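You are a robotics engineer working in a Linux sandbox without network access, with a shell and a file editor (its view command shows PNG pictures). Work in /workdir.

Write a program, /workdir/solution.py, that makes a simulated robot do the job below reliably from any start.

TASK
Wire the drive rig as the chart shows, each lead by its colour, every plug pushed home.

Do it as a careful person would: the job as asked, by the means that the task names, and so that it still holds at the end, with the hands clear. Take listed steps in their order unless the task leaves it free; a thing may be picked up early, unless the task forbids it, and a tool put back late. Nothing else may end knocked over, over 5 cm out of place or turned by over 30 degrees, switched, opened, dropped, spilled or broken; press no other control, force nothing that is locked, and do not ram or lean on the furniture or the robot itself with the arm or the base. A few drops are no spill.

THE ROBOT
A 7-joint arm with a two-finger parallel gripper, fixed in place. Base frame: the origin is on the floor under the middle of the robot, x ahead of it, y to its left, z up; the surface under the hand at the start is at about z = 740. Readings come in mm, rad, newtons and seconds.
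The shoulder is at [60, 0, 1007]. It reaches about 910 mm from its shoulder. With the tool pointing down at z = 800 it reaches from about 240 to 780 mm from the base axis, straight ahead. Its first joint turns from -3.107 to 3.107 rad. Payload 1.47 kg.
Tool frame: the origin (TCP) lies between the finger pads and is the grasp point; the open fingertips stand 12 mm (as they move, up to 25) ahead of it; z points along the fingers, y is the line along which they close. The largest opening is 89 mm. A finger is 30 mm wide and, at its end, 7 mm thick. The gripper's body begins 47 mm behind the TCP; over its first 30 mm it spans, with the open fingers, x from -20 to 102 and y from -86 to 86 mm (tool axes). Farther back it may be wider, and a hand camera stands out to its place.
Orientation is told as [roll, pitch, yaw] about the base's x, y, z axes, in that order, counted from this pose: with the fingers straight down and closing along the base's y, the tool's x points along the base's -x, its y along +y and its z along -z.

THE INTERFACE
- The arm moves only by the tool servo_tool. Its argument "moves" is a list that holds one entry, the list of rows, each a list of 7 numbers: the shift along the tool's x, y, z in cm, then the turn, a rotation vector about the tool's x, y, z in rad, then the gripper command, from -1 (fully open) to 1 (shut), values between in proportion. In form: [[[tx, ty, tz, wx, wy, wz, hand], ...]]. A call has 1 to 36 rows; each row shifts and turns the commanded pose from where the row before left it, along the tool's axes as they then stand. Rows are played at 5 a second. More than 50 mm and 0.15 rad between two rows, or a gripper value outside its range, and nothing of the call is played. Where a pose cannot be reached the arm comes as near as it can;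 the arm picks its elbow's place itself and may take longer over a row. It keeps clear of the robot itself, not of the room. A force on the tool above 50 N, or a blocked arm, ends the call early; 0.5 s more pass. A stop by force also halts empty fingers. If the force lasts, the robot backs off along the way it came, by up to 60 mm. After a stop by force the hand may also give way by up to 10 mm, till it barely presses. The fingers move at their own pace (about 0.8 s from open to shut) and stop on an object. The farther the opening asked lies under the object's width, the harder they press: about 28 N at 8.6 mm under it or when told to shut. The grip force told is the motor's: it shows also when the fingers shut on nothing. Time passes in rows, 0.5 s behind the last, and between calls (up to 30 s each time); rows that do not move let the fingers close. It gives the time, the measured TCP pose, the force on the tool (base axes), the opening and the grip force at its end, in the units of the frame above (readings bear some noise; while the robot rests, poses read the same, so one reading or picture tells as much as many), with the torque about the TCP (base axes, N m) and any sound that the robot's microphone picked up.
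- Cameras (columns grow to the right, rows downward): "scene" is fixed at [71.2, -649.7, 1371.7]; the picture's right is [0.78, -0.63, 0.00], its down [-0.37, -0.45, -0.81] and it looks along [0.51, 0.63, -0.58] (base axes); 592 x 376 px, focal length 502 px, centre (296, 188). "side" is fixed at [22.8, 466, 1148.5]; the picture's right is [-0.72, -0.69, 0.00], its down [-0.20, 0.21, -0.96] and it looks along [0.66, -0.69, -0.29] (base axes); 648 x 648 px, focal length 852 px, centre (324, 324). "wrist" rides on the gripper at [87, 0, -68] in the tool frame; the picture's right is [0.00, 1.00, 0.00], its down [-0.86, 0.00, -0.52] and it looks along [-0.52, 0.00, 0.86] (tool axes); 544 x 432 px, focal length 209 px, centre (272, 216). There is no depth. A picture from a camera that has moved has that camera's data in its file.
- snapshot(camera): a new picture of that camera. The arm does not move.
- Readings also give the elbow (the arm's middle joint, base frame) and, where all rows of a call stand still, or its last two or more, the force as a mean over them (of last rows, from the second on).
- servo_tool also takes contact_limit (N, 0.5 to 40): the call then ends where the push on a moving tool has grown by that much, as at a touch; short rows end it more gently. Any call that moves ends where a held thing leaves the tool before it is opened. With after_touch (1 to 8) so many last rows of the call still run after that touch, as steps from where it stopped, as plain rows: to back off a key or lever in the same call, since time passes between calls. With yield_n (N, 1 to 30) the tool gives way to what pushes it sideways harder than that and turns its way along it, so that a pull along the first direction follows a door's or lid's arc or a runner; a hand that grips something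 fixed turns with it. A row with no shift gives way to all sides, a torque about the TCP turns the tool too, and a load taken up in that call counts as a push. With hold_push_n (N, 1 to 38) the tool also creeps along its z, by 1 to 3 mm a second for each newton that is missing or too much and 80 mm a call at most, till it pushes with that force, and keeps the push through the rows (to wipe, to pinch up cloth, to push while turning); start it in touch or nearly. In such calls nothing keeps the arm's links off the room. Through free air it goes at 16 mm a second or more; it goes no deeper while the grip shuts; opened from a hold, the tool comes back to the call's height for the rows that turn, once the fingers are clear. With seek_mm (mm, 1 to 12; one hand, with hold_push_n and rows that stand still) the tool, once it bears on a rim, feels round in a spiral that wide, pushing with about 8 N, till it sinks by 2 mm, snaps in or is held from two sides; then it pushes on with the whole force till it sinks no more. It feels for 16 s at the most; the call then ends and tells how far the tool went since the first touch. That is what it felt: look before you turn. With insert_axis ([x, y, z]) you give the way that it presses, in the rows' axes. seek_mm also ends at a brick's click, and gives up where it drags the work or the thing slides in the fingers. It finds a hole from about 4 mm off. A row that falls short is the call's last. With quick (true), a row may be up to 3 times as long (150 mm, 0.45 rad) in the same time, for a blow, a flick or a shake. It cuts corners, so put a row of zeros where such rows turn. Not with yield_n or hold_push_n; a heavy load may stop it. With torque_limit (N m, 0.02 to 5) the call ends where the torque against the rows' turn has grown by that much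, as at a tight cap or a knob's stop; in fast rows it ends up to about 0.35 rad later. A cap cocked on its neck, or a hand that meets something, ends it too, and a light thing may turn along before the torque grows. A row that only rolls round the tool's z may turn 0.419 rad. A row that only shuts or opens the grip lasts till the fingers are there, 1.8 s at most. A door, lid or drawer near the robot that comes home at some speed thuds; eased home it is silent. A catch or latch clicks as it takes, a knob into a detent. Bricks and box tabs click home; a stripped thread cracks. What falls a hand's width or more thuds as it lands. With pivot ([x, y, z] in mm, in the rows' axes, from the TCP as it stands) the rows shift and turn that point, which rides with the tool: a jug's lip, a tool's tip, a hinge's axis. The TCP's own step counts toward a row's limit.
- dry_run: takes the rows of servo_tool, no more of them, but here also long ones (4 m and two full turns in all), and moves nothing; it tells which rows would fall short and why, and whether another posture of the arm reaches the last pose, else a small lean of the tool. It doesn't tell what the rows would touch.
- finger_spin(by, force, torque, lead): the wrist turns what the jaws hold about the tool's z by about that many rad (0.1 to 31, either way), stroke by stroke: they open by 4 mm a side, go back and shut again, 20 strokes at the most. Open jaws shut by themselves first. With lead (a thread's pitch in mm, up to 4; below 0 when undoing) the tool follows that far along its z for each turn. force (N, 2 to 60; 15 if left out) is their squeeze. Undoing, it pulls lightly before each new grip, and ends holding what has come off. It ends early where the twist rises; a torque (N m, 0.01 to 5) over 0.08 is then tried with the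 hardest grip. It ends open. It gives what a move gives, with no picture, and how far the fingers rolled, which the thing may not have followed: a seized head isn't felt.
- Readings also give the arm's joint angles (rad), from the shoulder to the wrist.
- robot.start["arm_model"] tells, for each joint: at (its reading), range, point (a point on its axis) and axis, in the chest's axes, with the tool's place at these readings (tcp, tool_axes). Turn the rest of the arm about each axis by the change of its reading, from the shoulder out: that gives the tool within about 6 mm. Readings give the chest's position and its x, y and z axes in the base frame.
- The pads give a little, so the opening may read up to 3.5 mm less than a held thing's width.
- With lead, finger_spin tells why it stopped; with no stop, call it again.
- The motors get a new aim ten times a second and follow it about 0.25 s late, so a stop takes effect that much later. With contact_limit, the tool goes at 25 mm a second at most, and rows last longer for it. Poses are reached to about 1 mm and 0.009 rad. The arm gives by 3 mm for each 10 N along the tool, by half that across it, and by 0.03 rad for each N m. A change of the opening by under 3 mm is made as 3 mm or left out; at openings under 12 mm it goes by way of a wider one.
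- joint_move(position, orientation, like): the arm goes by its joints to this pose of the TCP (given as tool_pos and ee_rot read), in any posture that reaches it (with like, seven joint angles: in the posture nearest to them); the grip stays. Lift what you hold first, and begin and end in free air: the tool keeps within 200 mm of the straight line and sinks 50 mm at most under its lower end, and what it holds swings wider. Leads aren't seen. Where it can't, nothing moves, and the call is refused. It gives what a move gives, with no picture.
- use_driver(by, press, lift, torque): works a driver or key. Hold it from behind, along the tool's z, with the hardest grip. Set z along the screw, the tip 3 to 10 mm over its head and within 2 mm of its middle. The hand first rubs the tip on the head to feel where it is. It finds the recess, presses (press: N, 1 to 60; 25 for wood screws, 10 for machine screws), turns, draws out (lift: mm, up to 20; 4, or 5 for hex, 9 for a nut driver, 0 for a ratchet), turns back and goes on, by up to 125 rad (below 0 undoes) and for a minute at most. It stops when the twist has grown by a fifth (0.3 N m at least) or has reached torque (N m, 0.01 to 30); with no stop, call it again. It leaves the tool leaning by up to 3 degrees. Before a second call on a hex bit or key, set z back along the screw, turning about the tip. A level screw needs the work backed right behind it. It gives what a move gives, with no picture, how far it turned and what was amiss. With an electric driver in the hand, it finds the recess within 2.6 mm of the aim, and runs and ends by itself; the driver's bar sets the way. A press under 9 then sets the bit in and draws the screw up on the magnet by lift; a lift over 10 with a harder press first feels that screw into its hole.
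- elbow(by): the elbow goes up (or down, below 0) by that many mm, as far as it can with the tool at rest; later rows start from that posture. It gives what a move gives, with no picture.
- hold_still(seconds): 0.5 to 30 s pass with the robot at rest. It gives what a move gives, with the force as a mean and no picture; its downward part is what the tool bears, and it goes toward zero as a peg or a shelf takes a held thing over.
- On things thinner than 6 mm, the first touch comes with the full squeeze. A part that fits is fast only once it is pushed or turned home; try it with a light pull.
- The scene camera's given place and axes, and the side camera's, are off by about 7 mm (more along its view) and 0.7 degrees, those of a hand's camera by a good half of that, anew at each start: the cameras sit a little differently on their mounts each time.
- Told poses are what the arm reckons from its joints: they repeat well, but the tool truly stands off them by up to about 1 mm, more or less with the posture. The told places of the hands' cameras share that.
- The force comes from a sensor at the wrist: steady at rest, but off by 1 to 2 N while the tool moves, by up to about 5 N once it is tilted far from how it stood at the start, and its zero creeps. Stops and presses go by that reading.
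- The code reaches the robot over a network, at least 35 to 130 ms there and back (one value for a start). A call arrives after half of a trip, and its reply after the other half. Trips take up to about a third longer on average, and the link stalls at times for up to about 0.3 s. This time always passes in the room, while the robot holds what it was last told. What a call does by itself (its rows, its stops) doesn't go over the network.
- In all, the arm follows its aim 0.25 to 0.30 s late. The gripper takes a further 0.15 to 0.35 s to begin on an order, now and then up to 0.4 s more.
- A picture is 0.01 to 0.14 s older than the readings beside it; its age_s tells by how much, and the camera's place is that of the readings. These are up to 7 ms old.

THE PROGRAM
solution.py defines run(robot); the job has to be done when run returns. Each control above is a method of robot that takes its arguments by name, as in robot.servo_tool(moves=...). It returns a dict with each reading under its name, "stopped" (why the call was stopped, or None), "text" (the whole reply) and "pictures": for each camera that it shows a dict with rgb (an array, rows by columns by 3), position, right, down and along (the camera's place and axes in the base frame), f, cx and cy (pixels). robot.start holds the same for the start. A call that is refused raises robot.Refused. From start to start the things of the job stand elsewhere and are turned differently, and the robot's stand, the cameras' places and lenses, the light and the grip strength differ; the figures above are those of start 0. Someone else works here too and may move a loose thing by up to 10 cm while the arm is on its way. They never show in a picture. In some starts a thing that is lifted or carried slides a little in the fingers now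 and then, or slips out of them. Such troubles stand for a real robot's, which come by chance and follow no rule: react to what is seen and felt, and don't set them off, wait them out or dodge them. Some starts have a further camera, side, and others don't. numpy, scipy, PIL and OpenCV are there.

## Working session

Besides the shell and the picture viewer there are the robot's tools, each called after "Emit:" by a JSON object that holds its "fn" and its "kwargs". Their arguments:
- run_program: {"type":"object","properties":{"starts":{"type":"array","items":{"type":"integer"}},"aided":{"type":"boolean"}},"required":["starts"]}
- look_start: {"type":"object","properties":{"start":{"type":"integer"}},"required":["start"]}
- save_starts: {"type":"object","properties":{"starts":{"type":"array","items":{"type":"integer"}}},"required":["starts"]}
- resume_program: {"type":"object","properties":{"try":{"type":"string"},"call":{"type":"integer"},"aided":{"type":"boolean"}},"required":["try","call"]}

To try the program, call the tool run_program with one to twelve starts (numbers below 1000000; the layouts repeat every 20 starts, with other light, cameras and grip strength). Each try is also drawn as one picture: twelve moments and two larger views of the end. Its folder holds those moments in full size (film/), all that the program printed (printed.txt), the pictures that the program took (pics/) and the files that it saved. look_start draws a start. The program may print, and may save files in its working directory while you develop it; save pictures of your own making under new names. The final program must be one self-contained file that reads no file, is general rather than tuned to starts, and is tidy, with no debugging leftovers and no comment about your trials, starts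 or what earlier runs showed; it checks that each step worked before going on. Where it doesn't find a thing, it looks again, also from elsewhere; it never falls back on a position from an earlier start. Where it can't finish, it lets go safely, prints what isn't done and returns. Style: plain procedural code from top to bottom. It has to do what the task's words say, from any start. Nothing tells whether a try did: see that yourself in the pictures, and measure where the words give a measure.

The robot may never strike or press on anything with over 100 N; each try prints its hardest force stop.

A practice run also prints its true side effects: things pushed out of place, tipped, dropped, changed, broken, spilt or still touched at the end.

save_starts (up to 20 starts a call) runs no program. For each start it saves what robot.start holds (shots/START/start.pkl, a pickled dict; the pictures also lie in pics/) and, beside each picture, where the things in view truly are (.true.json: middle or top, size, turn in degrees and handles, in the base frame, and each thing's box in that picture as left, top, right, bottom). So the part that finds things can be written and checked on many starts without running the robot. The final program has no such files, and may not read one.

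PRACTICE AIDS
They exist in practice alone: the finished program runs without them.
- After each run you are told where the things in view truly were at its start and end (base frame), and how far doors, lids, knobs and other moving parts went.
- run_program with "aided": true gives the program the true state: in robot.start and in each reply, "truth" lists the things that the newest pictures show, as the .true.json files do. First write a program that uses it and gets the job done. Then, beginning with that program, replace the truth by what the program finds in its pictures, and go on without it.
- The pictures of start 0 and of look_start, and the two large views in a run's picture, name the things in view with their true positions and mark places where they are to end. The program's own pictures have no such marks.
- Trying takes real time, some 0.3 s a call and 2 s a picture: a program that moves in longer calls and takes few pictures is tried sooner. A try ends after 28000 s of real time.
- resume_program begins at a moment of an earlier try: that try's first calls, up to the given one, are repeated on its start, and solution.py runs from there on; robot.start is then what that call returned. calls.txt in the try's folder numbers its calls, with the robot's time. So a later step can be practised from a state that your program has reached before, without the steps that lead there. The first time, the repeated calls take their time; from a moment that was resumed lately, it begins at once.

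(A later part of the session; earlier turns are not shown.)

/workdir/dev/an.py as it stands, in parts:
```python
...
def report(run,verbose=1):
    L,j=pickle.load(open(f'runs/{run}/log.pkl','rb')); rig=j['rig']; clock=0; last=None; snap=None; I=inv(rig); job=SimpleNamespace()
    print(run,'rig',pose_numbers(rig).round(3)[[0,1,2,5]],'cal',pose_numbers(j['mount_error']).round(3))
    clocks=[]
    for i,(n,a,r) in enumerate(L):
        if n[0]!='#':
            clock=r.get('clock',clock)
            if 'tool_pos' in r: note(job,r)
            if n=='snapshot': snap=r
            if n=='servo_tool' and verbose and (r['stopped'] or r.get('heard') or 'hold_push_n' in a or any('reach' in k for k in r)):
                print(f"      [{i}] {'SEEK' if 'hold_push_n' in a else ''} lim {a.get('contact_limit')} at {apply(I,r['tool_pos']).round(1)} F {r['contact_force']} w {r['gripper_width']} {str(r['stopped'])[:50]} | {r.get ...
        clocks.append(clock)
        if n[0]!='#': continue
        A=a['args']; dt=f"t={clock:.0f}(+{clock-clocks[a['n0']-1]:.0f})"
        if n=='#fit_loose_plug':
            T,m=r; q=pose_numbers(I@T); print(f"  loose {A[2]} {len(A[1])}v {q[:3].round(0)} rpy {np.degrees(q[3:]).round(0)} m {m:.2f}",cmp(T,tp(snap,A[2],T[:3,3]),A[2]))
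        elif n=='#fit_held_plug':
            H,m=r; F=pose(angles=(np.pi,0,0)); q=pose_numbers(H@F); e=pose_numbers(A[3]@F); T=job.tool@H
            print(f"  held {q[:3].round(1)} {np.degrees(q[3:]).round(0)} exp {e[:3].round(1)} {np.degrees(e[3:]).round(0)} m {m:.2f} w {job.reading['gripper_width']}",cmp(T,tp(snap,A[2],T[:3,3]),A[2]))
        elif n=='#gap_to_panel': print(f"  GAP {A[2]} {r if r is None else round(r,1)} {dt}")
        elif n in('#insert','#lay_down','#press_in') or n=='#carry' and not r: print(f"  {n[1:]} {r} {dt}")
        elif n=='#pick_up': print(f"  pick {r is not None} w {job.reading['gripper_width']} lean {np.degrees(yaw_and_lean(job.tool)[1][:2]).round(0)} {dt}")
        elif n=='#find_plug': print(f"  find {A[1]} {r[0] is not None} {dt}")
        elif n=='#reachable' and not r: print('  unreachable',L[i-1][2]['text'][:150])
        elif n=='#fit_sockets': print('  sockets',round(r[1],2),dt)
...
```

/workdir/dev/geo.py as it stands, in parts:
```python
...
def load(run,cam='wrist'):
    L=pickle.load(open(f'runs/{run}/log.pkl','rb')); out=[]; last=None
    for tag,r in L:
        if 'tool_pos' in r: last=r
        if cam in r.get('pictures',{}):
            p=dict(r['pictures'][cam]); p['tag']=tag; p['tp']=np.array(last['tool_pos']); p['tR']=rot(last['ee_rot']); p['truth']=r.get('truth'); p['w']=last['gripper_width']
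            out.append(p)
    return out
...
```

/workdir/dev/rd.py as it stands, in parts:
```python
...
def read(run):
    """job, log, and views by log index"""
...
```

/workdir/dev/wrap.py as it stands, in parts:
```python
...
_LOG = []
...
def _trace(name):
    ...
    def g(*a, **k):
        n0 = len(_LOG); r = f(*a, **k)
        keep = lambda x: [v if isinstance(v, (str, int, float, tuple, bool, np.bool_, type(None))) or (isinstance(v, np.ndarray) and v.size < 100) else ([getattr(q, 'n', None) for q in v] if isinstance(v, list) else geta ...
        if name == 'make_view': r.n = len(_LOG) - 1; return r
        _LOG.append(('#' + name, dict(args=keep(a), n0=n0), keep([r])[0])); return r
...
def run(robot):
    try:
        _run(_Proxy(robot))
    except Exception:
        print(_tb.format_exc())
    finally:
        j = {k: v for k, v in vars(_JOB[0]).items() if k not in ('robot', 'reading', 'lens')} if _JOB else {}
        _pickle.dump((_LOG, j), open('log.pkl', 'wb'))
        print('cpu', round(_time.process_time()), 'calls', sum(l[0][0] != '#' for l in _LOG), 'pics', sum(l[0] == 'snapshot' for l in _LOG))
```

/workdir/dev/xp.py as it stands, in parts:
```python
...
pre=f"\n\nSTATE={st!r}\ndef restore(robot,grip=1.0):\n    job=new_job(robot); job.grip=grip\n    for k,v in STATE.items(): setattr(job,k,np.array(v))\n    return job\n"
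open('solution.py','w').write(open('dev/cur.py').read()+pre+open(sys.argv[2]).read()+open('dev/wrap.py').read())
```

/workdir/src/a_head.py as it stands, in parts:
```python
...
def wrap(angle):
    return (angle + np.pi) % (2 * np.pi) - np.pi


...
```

Emit:
{"fn": "run_program", "kwargs": {"starts": [1,2,3,4,11,13], "aided": true}}

```text
start 1: the program ran to its end; ended at 592 s after 270 calls; force stops 0; side effects: none; picture: runs/010_start1/film.png
truly, at the start (base frame, mm): blue rig lead middle [338.0, 99.0, 743.0]; blue plug middle [335.0, -26.0, 747.0], turned -170.0 degrees; blue plug middle [382.0, -18.0, 747.0], turned -170.0 degrees; red rig lead middle [615.0, 165.0, 743.0]; red plug middle [591.0, 43.0, 747.0], turned 180.0 degrees; red plug middle [639.0, 43.0, 747.0], turned 180.0 degrees; green rig lead middle [627.0, -185.0, 743.0]; green plug middle [589.0, -65.0, 747.0], turned 7.0 degrees; green plug middle [637.0, -59.0, 747.0], turned 7.0 degrees; orange rig lead middle [301.0, -266.0, 743.0]; orange plug middle [324.0, -143.0, 747.0], turned -22.0 degrees; orange plug middle [368.0, -161.0, 747.0], turned -22.0 degrees
truly, at the end (base frame, mm): blue rig lead middle [353.0, 61.0, 770.0]; blue plug middle [448.0, -83.0, 782.0], turned 90.0 degrees; blue plug middle [448.0, 185.0, 782.0], turned -90.0 degrees; red rig lead middle [416.0, 84.0, 758.0]; red plug middle [446.0, -40.0, 782.0], turned -92.0 degrees; red plug middle [446.0, 46.0, 783.0], turned -91.0 degrees; green rig lead middle [440.0, -255.0, 770.0]; green plug middle [448.0, -167.0, 782.0], turned -90.0 degrees; green plug middle [447.0, -306.0, 782.0], turned -90.0 degrees; orange rig lead middle [331.0, -284.0, 757.0]; orange plug middle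 [448.0, -209.0, 782.0], turned -90.0 degrees; orange plug middle [448.0, -354.0, 782.0], turned -91.0 degrees
All four leads are plugged in.
cpu 80 calls 271 pics 66

start 2: the program ran to its end; ended at 1102 s after 488 calls; force stops 0; side effects: none; picture: runs/010_start2/film.png
truly, at the start (base frame, mm): blue rig lead middle [315.0, 202.0, 743.0]; blue plug middle [282.0, 81.0, 747.0], turned 176.0 degrees; blue plug middle [330.0, 78.0, 747.0], turned 176.0 degrees; red rig lead middle [514.0, 158.0, 743.0]; red plug middle [460.0, 47.0, 747.0], turned 165.0 degrees; red plug middle [507.0, 34.0, 747.0], turned 165.0 degrees; green rig lead middle [557.0, -226.0, 743.0]; green plug middle [470.0, -136.0, 747.0], turned 33.0 degrees; green plug middle [510.0, -110.0, 747.0], turned 33.0 degrees; orange rig lead middle [247.0, -162.0, 743.0]; orange plug middle [242.0, -37.0, 747.0], turned -9.0 degrees; orange plug middle [290.0, -45.0, 747.0], turned -9.0 degrees
truly, at the end (base frame, mm): blue rig lead middle [315.0, 202.0, 743.0]; blue plug middle [282.0, 81.0, 747.0], turned 176.0 degrees; blue plug middle [330.0, 78.0, 747.0], turned 176.0 degrees; red rig lead middle [513.0, 158.0, 743.0]; red plug middle [456.0, 47.0, 747.0], turned 165.0 degrees; red plug middle [507.0, 34.0, 747.0], turned 165.0 degrees; green rig lead middle [557.0, -226.0, 743.0]; green plug middle [470.0, -136.0, 747.0], turned 33.0 degrees; green plug middle [510.0, -110.0, 747.0], turned 33.0 degrees; orange rig lead middle [271.0, -211.0, 761.0]; orange plug middle [348.0, -109.0, 781.0], turned -90.0 degrees; orange plug middle [348.0, -254.0, 782.0], turned -91.0 degrees; wiring chart middle [711.0, -103.0, 873.0], turned -88.0 degrees
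Traceback (most recent call last):
  File "solution.py", line 1025, in run
    _run(_Proxy(robot))
    ~~~~^^^^^^^^^^^^^^^
  File "solution.py", line 983, in run
    if all([connect(job, colour, name) for colour, name in ends]):
            ~~~~~~~^^^^^^^^^^^^^^^^^^^
  File "solution.py", line 1011, in g
    n0 = len(_LOG); r = f(*a, **k)
                        ~^^^^^^^^^
  File "solution.py", line 945, in connect
    fetch(job, colour, name)
    ~~~~~^^^^^^^^^^^^^^^^^^^
  File "solution.py", line 913, in fetch
    plug, views = find_plug(job, colour)
                  ~~~~~~~~~^^^^^^^^^^^^^
  File "solution.py", line 1011, in g
    n0 = len(_LOG); r = f(*a, **k)
                        ~^^^^^^^^^
  File "solution.py", line 689, in find_plug
    views = look_closely(job, spot)
  File "solution.py", line 677, in look_closely
    return [look_from(job, tool) for tool, *_ in sorted(pair, key=lambda one: norm(one[0][:3, 3] - job.tool[:3, 3]))]
            ~~~~~~~~~^^^^^^^^^^^
  File "solution.py", line 259, in look_from
    return look(job)
  File "solution.py", line 254, in look
    return make_view(job, job.robot.snapshot(camera="wrist")["pictures"]["wrist"])
                          ~~~~~~~~~~~~~~~~~~^^^^^^^^^^^^^^^^
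  File "solution.py", line 999, in g
    if _LOG and _CLOCK() > 1100: raise RuntimeError('time cap')
                                 ^^^^^^^^^^^^^^^^^^^^^^^^^^^^^^
RuntimeError: time cap

cpu 330 calls 489 pics 218

start 3: the program ran to its end; ended at 537 s after 256 calls; force stops 0; side effects: none; picture: runs/010_start3/film.png
truly, at the start (base frame, mm): blue rig lead middle [439.0, 153.0, 743.0]; blue plug middle [376.0, 45.0, 747.0], turned 161.0 degrees; blue plug middle [422.0, 29.0, 747.0], turned 161.0 degrees; red rig lead middle [719.0, 172.0, 743.0]; red plug middle [649.0, 70.0, 747.0], turned 157.0 degrees; red plug middle [693.0, 51.0, 747.0], turned 157.0 degrees; green rig lead middle [679.0, -250.0, 743.0]; green plug middle [661.0, -122.0, 747.0], turned -14.0 degrees; green plug middle [708.0, -134.0, 747.0], turned -14.0 degrees; orange rig lead middle [453.0, -191.0, 743.0]; orange plug middle [386.0, -94.0, 747.0], turned 37.0 degrees; orange plug middle [424.0, -66.0, 747.0], turned 37.0 degrees
truly, at the end (base frame, mm): blue rig lead middle [446.0, 170.0, 763.0]; blue plug middle [498.0, 17.0, 781.0], turned -90.0 degrees; blue plug middle [498.0, 285.0, 782.0], turned -90.0 degrees; red rig lead middle [462.0, 187.0, 766.0]; red plug middle [496.0, 60.0, 782.0], turned -93.0 degrees; red plug middle [497.0, 146.0, 781.0], turned -90.0 degrees; green rig lead middle [385.0, -158.0, 759.0]; green plug middle [498.0, -67.0, 782.0], turned -90.0 degrees; green plug middle [498.0, -206.0, 783.0], turned -90.0 degrees; orange rig lead middle [449.0, -216.0, 763.0]; orange plug middle [498.0, -109.0, 781.0], turned -90.0 degrees; orange plug middle [498.0, -254.0, 782.0], turned -91.0 degrees; wiring chart middle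 [853.0, -13.0, 873.0], turned -94.0 degrees
All four leads are plugged in.
cpu 76 calls 257 pics 67

start 4: the program ran to its end; ended at 1103 s after 581 calls; force stops 0; side effects: none; picture: runs/010_start4/film.png
truly, at the start (base frame, mm): blue rig lead middle [452.0, 50.0, 743.0]; blue plug middle [415.0, -70.0, 747.0], turned 174.0 degrees; blue plug middle [463.0, -74.0, 747.0], turned 174.0 degrees; red rig lead middle [633.0, 120.0, 743.0]; red plug middle [619.0, -3.0, 747.0], turned -175.0 degrees; red plug middle [667.0, 1.0, 747.0], turned -175.0 degrees; green rig lead middle [740.0, -241.0, 743.0]; green plug middle [682.0, -138.0, 747.0], turned 31.0 degrees; green plug middle [723.0, -113.0, 747.0], turned 31.0 degrees; orange rig lead middle [400.0, -338.0, 743.0]; orange plug middle [390.0, -213.0, 747.0], turned -6.0 degrees; orange plug middle [437.0, -218.0, 747.0], turned -6.0 degrees
truly, at the end (base frame, mm): blue rig lead middle [444.0, 16.0, 767.0]; blue plug middle [498.0, -133.0, 782.0], turned -90.0 degrees; blue plug middle [499.0, 135.0, 782.0], turned -90.0 degrees; red rig lead middle [633.0, 120.0, 743.0]; red plug middle [619.0, -3.0, 747.0], turned -175.0 degrees; red plug middle [667.0, 1.0, 747.0], turned -175.0 degrees; green rig lead middle [533.0, -250.0, 775.0]; green plug middle [646.0, -126.0, 747.0], turned 138.0 degrees; green plug middle [498.0, -217.0, 782.0], turned -91.0 degrees; orange rig lead middle [426.0, -368.0, 760.0]; orange plug middle [498.0, -259.0, 782.0], turned -90.0 degrees; orange plug middle [498.0, -404.0, 782.0], turned -91.0 degrees; wiring chart middle [879.0, -84.0, 873.0], turned -86.0 degrees
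Traceback (most recent call last):
  File "solution.py", line 1025, in run
    _run(_Proxy(robot))
    ~~~~^^^^^^^^^^^^^^^
  File "solution.py", line 983, in run
    if all([connect(job, colour, name) for colour, name in ends]):
            ~~~~~~~^^^^^^^^^^^^^^^^^^^
  File "solution.py", line 1011, in g
    n0 = len(_LOG); r = f(*a, **k)
                        ~^^^^^^^^^
  File "solution.py", line 945, in connect
    fetch(job, colour, name)
    ~~~~~^^^^^^^^^^^^^^^^^^^
  File "solution.py", line 914, in fetch
    held = None if plug is None else pick_up(job, colour, name, plug, views)
                                     ~~~~~~~^^^^^^^^^^^^^^^^^^^^^^^^^^^^^^^^
  File "solution.py", line 1011, in g
    n0 = len(_LOG); r = f(*a, **k)
                        ~^^^^^^^^^
  File "solution.py", line 786, in pick_up
    view = look(job)
  File "solution.py", line 254, in look
    return make_view(job, job.robot.snapshot(camera="wrist")["pictures"]["wrist"])
                          ~~~~~~~~~~~~~~~~~~^^^^^^^^^^^^^^^^
  File "solution.py", line 999, in g
    if _LOG and _CLOCK() > 1100: raise RuntimeError('time cap')
                                 ^^^^^^^^^^^^^^^^^^^^^^^^^^^^^^
RuntimeError: time cap

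cpu 134 calls 582 pics 246

start 11: the program ran to its end; ended at 714 s after 313 calls; force stops 0; side effects: none; picture: runs/010_start11/film.png
truly, at the start (base frame, mm): blue rig lead middle [300.0, 21.0, 743.0]; blue plug middle [221.0, -77.0, 747.0], turned 152.0 degrees; blue plug middle [264.0, -99.0, 747.0], turned 152.0 degrees; red rig lead middle [492.0, 56.0, 743.0]; red plug middle [486.0, -68.0, 747.0], turned -171.0 degrees; red plug middle [534.0, -61.0, 747.0], turned -171.0 degrees; green rig lead middle [515.0, -277.0, 743.0]; green plug middle [501.0, -149.0, 747.0], turned -17.0 degrees; green plug middle [547.0, -163.0, 747.0], turned -17.0 degrees; orange rig lead middle [214.0, -347.0, 743.0]; orange plug middle [232.0, -223.0, 747.0], turned -19.0 degrees; orange plug middle [277.0, -238.0, 747.0], turned -19.0 degrees
truly, at the end (base frame, mm): blue rig lead middle [291.0, 24.0, 763.0]; blue plug middle [348.0, -133.0, 782.0], turned 90.0 degrees; blue plug middle [348.0, 135.0, 782.0], turned -90.0 degrees; red rig lead middle [320.0, 36.0, 760.0]; red plug middle [345.0, -90.0, 782.0], turned -92.0 degrees; red plug middle [346.0, -4.0, 783.0], turned -90.0 degrees; green rig lead middle [271.0, -330.0, 766.0]; green plug middle [348.0, -217.0, 782.0], turned -90.0 degrees; green plug middle [348.0, -355.0, 782.0], turned -92.0 degrees; orange rig lead middle [234.0, -342.0, 758.0]; orange plug middle [348.0, -259.0, 782.0], turned -90.0 degrees; orange plug middle [348.0, -404.0, 782.0], turned -91.0 degrees
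All four leads are plugged in.
cpu 96 calls 314 pics 76

start 13: the program ran to its end; ended at 1107 s after 509 calls; force stops 0; side effects: none; picture: runs/010_start13/film.png
truly, at the start (base frame, mm): blue rig lead middle [331.0, 112.0, 743.0]; blue plug middle [287.0, 11.0, 747.0], turned 146.0 degrees; blue plug middle [327.0, -16.0, 747.0], turned 146.0 degrees; red rig lead middle [469.0, 140.0, 743.0]; red plug middle [472.0, 16.0, 747.0], turned -167.0 degrees; red plug middle [518.0, 27.0, 747.0], turned -167.0 degrees; green rig lead middle [526.0, -344.0, 743.0]; green plug middle [488.0, -221.0, 747.0], turned -5.0 degrees; green plug middle [536.0, -226.0, 747.0], turned -5.0 degrees; orange rig lead middle [283.0, -285.0, 743.0]; orange plug middle [217.0, -178.0, 747.0], turned 20.0 degrees; orange plug middle [262.0, -161.0, 747.0], turned 20.0 degrees; wiring chart middle [713.0, -154.0, 873.0], turned -93.0 degrees
truly, at the end (base frame, mm): blue rig lead middle [331.0, 112.0, 743.0]; blue plug middle [287.0, 11.0, 747.0], turned 146.0 degrees; blue plug middle [327.0, -16.0, 747.0], turned 146.0 degrees; red rig lead middle [275.0, 68.0, 774.0]; red plug middle [346.0, -41.0, 783.0], turned -91.0 degrees; red plug middle [346.0, 46.0, 781.0], turned -91.0 degrees; green rig lead middle [234.0, -258.0, 758.0]; green plug middle [348.0, -167.0, 782.0], turned -90.0 degrees; green plug middle [348.0, -306.0, 782.0], turned -90.0 degrees; orange rig lead middle [299.0, -318.0, 761.0]; orange plug middle [348.0, -209.0, 781.0], turned -90.0 degrees; orange plug middle [348.0, -354.0, 781.0], turned -91.0 degrees
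Traceback (most recent call last):
  File "solution.py", line 1025, in run
    _run(_Proxy(robot))
    ~~~~^^^^^^^^^^^^^^^
  File "solution.py", line 983, in run
    if all([connect(job, colour, name) for colour, name in ends]):
            ~~~~~~~^^^^^^^^^^^^^^^^^^^
  File "solution.py", line 1011, in g
    n0 = len(_LOG); r = f(*a, **k)
                        ~^^^^^^^^^
  File "solution.py", line 945, in connect
    fetch(job, colour, name)
    ~~~~~^^^^^^^^^^^^^^^^^^^
  File "solution.py", line 913, in fetch
    plug, views = find_plug(job, colour)
                  ~~~~~~~~~^^^^^^^^^^^^^
  File "solution.py", line 1011, in g
    n0 = len(_LOG); r = f(*a, **k)
                        ~^^^^^^^^^
  File "solution.py", line 687, in find_plug
    spots = spot_plugs(job, [look_from(job, station)], colour)
                             ~~~~~~~~~^^^^^^^^^^^^^^
  File "solution.py", line 259, in look_from
    return look(job)
  File "solution.py", line 254, in look
    return make_view(job, job.robot.snapshot(camera="wrist")["pictures"]["wrist"])
                          ~~~~~~~~~~~~~~~~~~^^^^^^^^^^^^^^^^
  File "solution.py", line 999, in g
    if _LOG and _CLOCK() > 1100: raise RuntimeError('time cap')
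                                 ^^^^^^^^^^^^^^^^^^^^^^^^^^^^^^
RuntimeError: time cap

cpu 312 calls 510 pics 181
```

```bash
cd /workdir; ls -la --time-style=full-iso runs/010*/log.pkl runs/010*/solution.py
```

```text
-rw-r--r-- 1 agent agent  46063860 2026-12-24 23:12:00.874314011 +0000 runs/010_start1/log.pkl
-rw-r--r-- 1 agent agent     48464 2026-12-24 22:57:01.717665689 +0000 runs/010_start1/solution.py
-rw-r--r-- 1 agent agent  51858797 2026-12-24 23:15:10.582305492 +0000 runs/010_start11/log.pkl
-rw-r--r-- 1 agent agent     48464 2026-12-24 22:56:59.961899042 +0000 runs/010_start11/solution.py
-rw-r--r-- 1 agent agent 249920108 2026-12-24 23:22:09.978286657 +0000 runs/010_start13/log.pkl
-rw-r--r-- 1 agent agent     48464 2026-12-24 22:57:31.216369585 +0000 runs/010_start13/solution.py
-rw-r--r-- 1 agent agent 373925808 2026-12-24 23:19:36.434293553 +0000 runs/010_start2/log.pkl
-rw-r--r-- 1 agent agent     48464 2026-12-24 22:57:01.605858289 +0000 runs/010_start2/solution.py
-rw-r--r-- 1 agent agent  46016423 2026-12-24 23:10:32.666317973 +0000 runs/010_start3/log.pkl
-rw-r--r-- 1 agent agent     48464 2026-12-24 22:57:02.409572762 +0000 runs/010_start3/solution.py
-rw-r--r-- 1 agent agent  86496021 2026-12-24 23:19:27.510293953 +0000 runs/010_start4/log.pkl
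-rw-r--r-- 1 agent agent     48464 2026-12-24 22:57:32.973105778 +0000 runs/010_start4/solution.py
```

```bash
cd /workdir && python3 - <<'EOF'
p='dev/wrap.py'; s=open(p).read()
s=s.replace("        if name == 'make_view':","        if name == 'find_plug':\n            _LOG.append(('#' + name, dict(args=keep(a), n0=n0), (r[0], None))); return r\n        if name == 'make_view':")
s=s.replace("print(_tb.format_exc())","print(_tb.format_exc()[-300:])")
open(p,'w').write(s)
import pickle,glob,sys
for f in glob.glob('runs/010*/log.pkl'):
    L,j=pickle.load(open(f,'rb'))
    L=[(n,a,(r[0],None)) if n=='#find_plug' else (n,a,r) for n,a,r in L]
    pickle.dump((L,j),open(f,'wb'))
EOF
python3 dev/an.py 010_start2 | cut -c1-170 | head -50; python3 dev/an.py 010_start13 | cut -c1-170 | head -30;  python3 dev/an.py 010_start4 | cut -c1-170 | grep -A14 'GAP drive ENC'
```

```text
010_start2 rig [359.348 -24.416 740.242  -0.001] cal [ 0.104 -0.616 -0.584  0.001 -0.007 -0.002]
  sockets 0.51 t=50(+0)
  loose blue 2v [-30. 105.   8.] rpy [ -0.   2. -94.] m 1.53 err [-0.2  0.9  0.8] T(yaw 266 tilt 90 z [740.0, 754.0])
  find blue True t=74(+13)
  pick False w 30.1 lean [ 0. -0.] t=74(+0)
  loose blue 2v [-29. 105.   7.] rpy [ -1.   2. -94.] m 1.54 err [-0.1  0.9  0.4] T(yaw 266 tilt 90 z [740.0, 754.0])
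  find blue True t=88(+13)
  pick False w 30.1 lean [0. 0.] t=88(+0)
  loose blue 2v [-29. 105.   7.] rpy [ -0.   2. -94.] m 1.55 err [-0.   0.9  0.5] T(yaw 266 tilt 90 z [740.0, 754.0])
  find blue True t=102(+14)
  pick False w 30.1 lean [-0.  0.] t=102(+0)
  loose blue 2v [-29. 105.   8.] rpy [  2.   1. -94.] m 1.66 err [0.2 0.4 0.8] T(yaw 266 tilt 90 z [740.0, 754.0])
  find blue True t=112(+10)
  pick False w 30.1 lean [ 0. -0.] t=112(+0)
  loose blue 2v [-29. 105.   8.] rpy [  3.   1. -93.] m 1.67 err [0.4 0.4 0.9] T(yaw 266 tilt 90 z [740.0, 754.0])
  find blue True t=123(+11)
  pick False w 30.1 lean [ 0. -0.] t=123(+0)
  loose blue 2v [-29. 105.   7.] rpy [ -0.   2. -94.] m 1.52 err [-0.1  0.7  0.3] T(yaw 266 tilt 90 z [740.0, 754.0])
  find blue True t=137(+14)
  pick False w 30.1 lean [ 0. -0.] t=137(+0)
  loose blue 2v [-29. 105.   8.] rpy [  2.   1. -93.] m 1.67 err [0.2 0.6 1.2] T(yaw 266 tilt 90 z [740.0, 754.0])
  find blue True t=147(+10)
  pick False w 30.1 lean [-0. -0.] t=147(+0)
  loose blue 2v [-29. 105.   7.] rpy [ -0.   2. -94.] m 1.53 err [-0.1  0.9  0.2] T(yaw 266 tilt 90 z [740.0, 754.0])
  find blue True t=162(+15)
  pick False w 30.1 lean [-0. -0.] t=162(+0)
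  loose blue 2v [-29. 105.   8.] rpy [  3.  -1. -93.] m 1.66 err [0.3 0.4 1. ] T(yaw 266 tilt 90 z [740.0, 754.0])
  find blue True t=173(+11)
  pick False w 30.1 lean [0. 0.] t=173(+0)
  loose blue 2v [-29. 105.   7.] rpy [ -0.   2. -94.] m 1.55 err [-0.1  0.8  0.4] T(yaw 266 tilt 90 z [740.0, 754.0])
  find blue True t=187(+14)
  pick False w 30.1 lean [ 0. -0.] t=187(+0)
  loose blue 2v [-29. 105.   7.] rpy [ -1.   3. -95.] m 1.53 err [0.1 1.  0.4] T(yaw 266 tilt 90 z [740.0, 754.0])
  find blue True t=200(+13)
  pick False w 30.1 lean [-0.  0.] t=200(+0)
  loose blue 2v [-29. 105.   7.] rpy [ -0.   2. -94.] m 1.52 err [-0.   0.6  0.6] T(yaw 266 tilt 90 z [740.0, 754.0])
  find blue True t=215(+14)
  pick False w 30.1 lean [-0. -0.] t=215(+0)
  loose blue 2v [-29. 105.   7.] rpy [ -0.   2. -94.] m 1.52 err [-0.1  0.9  0.6] T(yaw 266 tilt 90 z [740.0, 754.0])
  find blue True t=228(+14)
  pick False w 30.1 lean [0. 0.] t=228(+0)
  loose blue 2v [-30. 105.   8.] rpy [ -1.   3. -94.] m 1.52 err [-0.2  0.8  0.7] T(yaw 266 tilt 90 z [740.0, 754.0])
  find blue True t=243(+15)
  pick False w 30.1 lean [-0. -0.] t=243(+0)
  loose blue 2v [-30. 105.   7.] rpy [ -1.   2. -94.] m 1.53 err [-0.3  0.8  0.6] T(yaw 266 tilt 90 z [740.0, 754.0])
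  find blue True t=258(+15)
  pick False w 30.1 lean [0. 0.] t=258(+0)
  loose blue 2v [-29. 105.   8.] rpy [  1.   0. -93.] m 1.69 err [0.3 0.3 1.2] T(yaw 266 tilt 90 z [740.0, 754.0])
  find blue True t=270(+12)
  pick False w 30.1 lean [ 0. -0.] t=270(+0)
010_start13 rig [ 358.736 -124.607  739.844   -0.   ] cal [-0.195  2.451 -2.4    0.003  0.001  0.   ]
  sockets 0.5 t=49(+0)
  loose blue 2v [-31. 110.   8.] rpy [  90.    1. -124.] m 1.64 err [0.  0.2 0.9] T(yaw 236 tilt 90 z [740.0, 754.0])
  find blue True t=68(+9)
  loose blue 3v [-31. 111.   8.] rpy [  -2.    4. -124.] m 1.40 err [-0.3  0.3  0.5] T(yaw 236 tilt 90 z [740.0, 754.0])
  pick False w 25.5 lean [ 25. -27.] t=80(+12)
  loose blue 2v [-30. 111.   8.] rpy [  91.    2. -123.] m 1.63 err [0.2 0.4 0.8] T(yaw 236 tilt 90 z [740.0, 754.0])
  find blue True t=95(+15)
  pick False w 25.5 lean [0. 0.] t=95(+0)
  loose blue 2v [-30. 110.   8.] rpy [  90.    1. -124.] m 1.64 err [0.2 0.1 0.5] T(yaw 236 tilt 90 z [740.0, 754.0])
  find blue True t=105(+10)
  pick False w 25.5 lean [-0. -0.] t=105(+0)
  loose blue 2v [-31. 111.   9.] rpy [  91.    3. -123.] m 1.64 err [0.2 0.9 2. ] T(yaw 236 tilt 90 z [740.0, 754.0])
  find blue True t=117(+11)
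  loose blue 3v [-31. 111.   8.] rpy [  -2.    4. -124.] m 1.39 err [-0.1  0.6  0.5] T(yaw 236 tilt 90 z [740.0, 754.0])
  pick False w 25.5 lean [ 26. -29.] t=128(+11)
  loose blue 2v [-30. 110.   8.] rpy [  88.    2. -125.] m 1.65 err [0.2 0.2 0.9] T(yaw 236 tilt 90 z [740.0, 754.0])
  find blue True t=143(+16)
  pick False w 25.5 lean [-0.  0.] t=143(+0)
  loose blue 2v [-31. 111.   9.] rpy [  91.    2. -123.] m 1.61 err [-0.1  0.4  1.5] T(yaw 236 tilt 90 z [740.0, 754.0])
  find blue True t=155(+12)
  loose blue 3v [-31. 111.   8.] rpy [  -3.    5. -124.] m 1.40 err [-0.2  0.3  0.9] T(yaw 236 tilt 90 z [740.0, 754.0])
  pick False w 25.5 lean [ 26. -28.] t=166(+11)
  loose blue 2v [-31. 110.   8.] rpy [  90.    1. -124.] m 1.63 err [-0.   0.1  0.4] T(yaw 236 tilt 90 z [740.0, 754.0])
  find blue True t=181(+15)
  pick False w 25.5 lean [0. 0.] t=181(+0)
  loose blue 2v [-31. 110.   8.] rpy [  90.    1. -124.] m 1.64 err [0.2 0.1 1.3] T(yaw 236 tilt 90 z [740.0, 754.0])
  find blue True t=191(+10)
  loose blue 3v [-31. 110.   8.] rpy [  -2.    4. -124.] m 1.40 err [-0.1  0.2  0.6] T(yaw 236 tilt 90 z [740.0, 754.0])
  pick False w 25.5 lean [ 24. -28.] t=200(+9)
  GAP drive ENC 1.2 t=380(+2)
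  find green False t=453(+73)
  find green False t=532(+79)
  find green False t=605(+74)
      [445]  lim None at [  46.2 -250.7  200.6] F [-0.1, 0.1, -0.6] w 24.9 None |   OUT OF REACH
      [451]  lim None at [ -61.1 -274.5  191.9] F [-0.2, 0.9, -0.2] w 24.9 None |   OUT OF REACH
  find green False t=675(+70)
  find green False t=744(+70)
  find green False t=814(+70)
  find green False t=888(+74)
  find green False t=968(+81)
  loose red 2v [109. 173.   7.] rpy [ -1.   2. -86.] m 1.44 err [-0.1  1.2 -0.5] T(yaw -85 tilt 90 z [740.0, 754.0])
  find red True t=978(+10)
  pick False w 24.9 lean [-20.  -0.] t=978(+0)
  loose red 2v [109. 173.   7.] rpy [ -0.   2. -87.] m 1.45 err [ 0.1  1.3 -0.6] T(yaw -85 tilt 90 z [740.0, 754.0])
```

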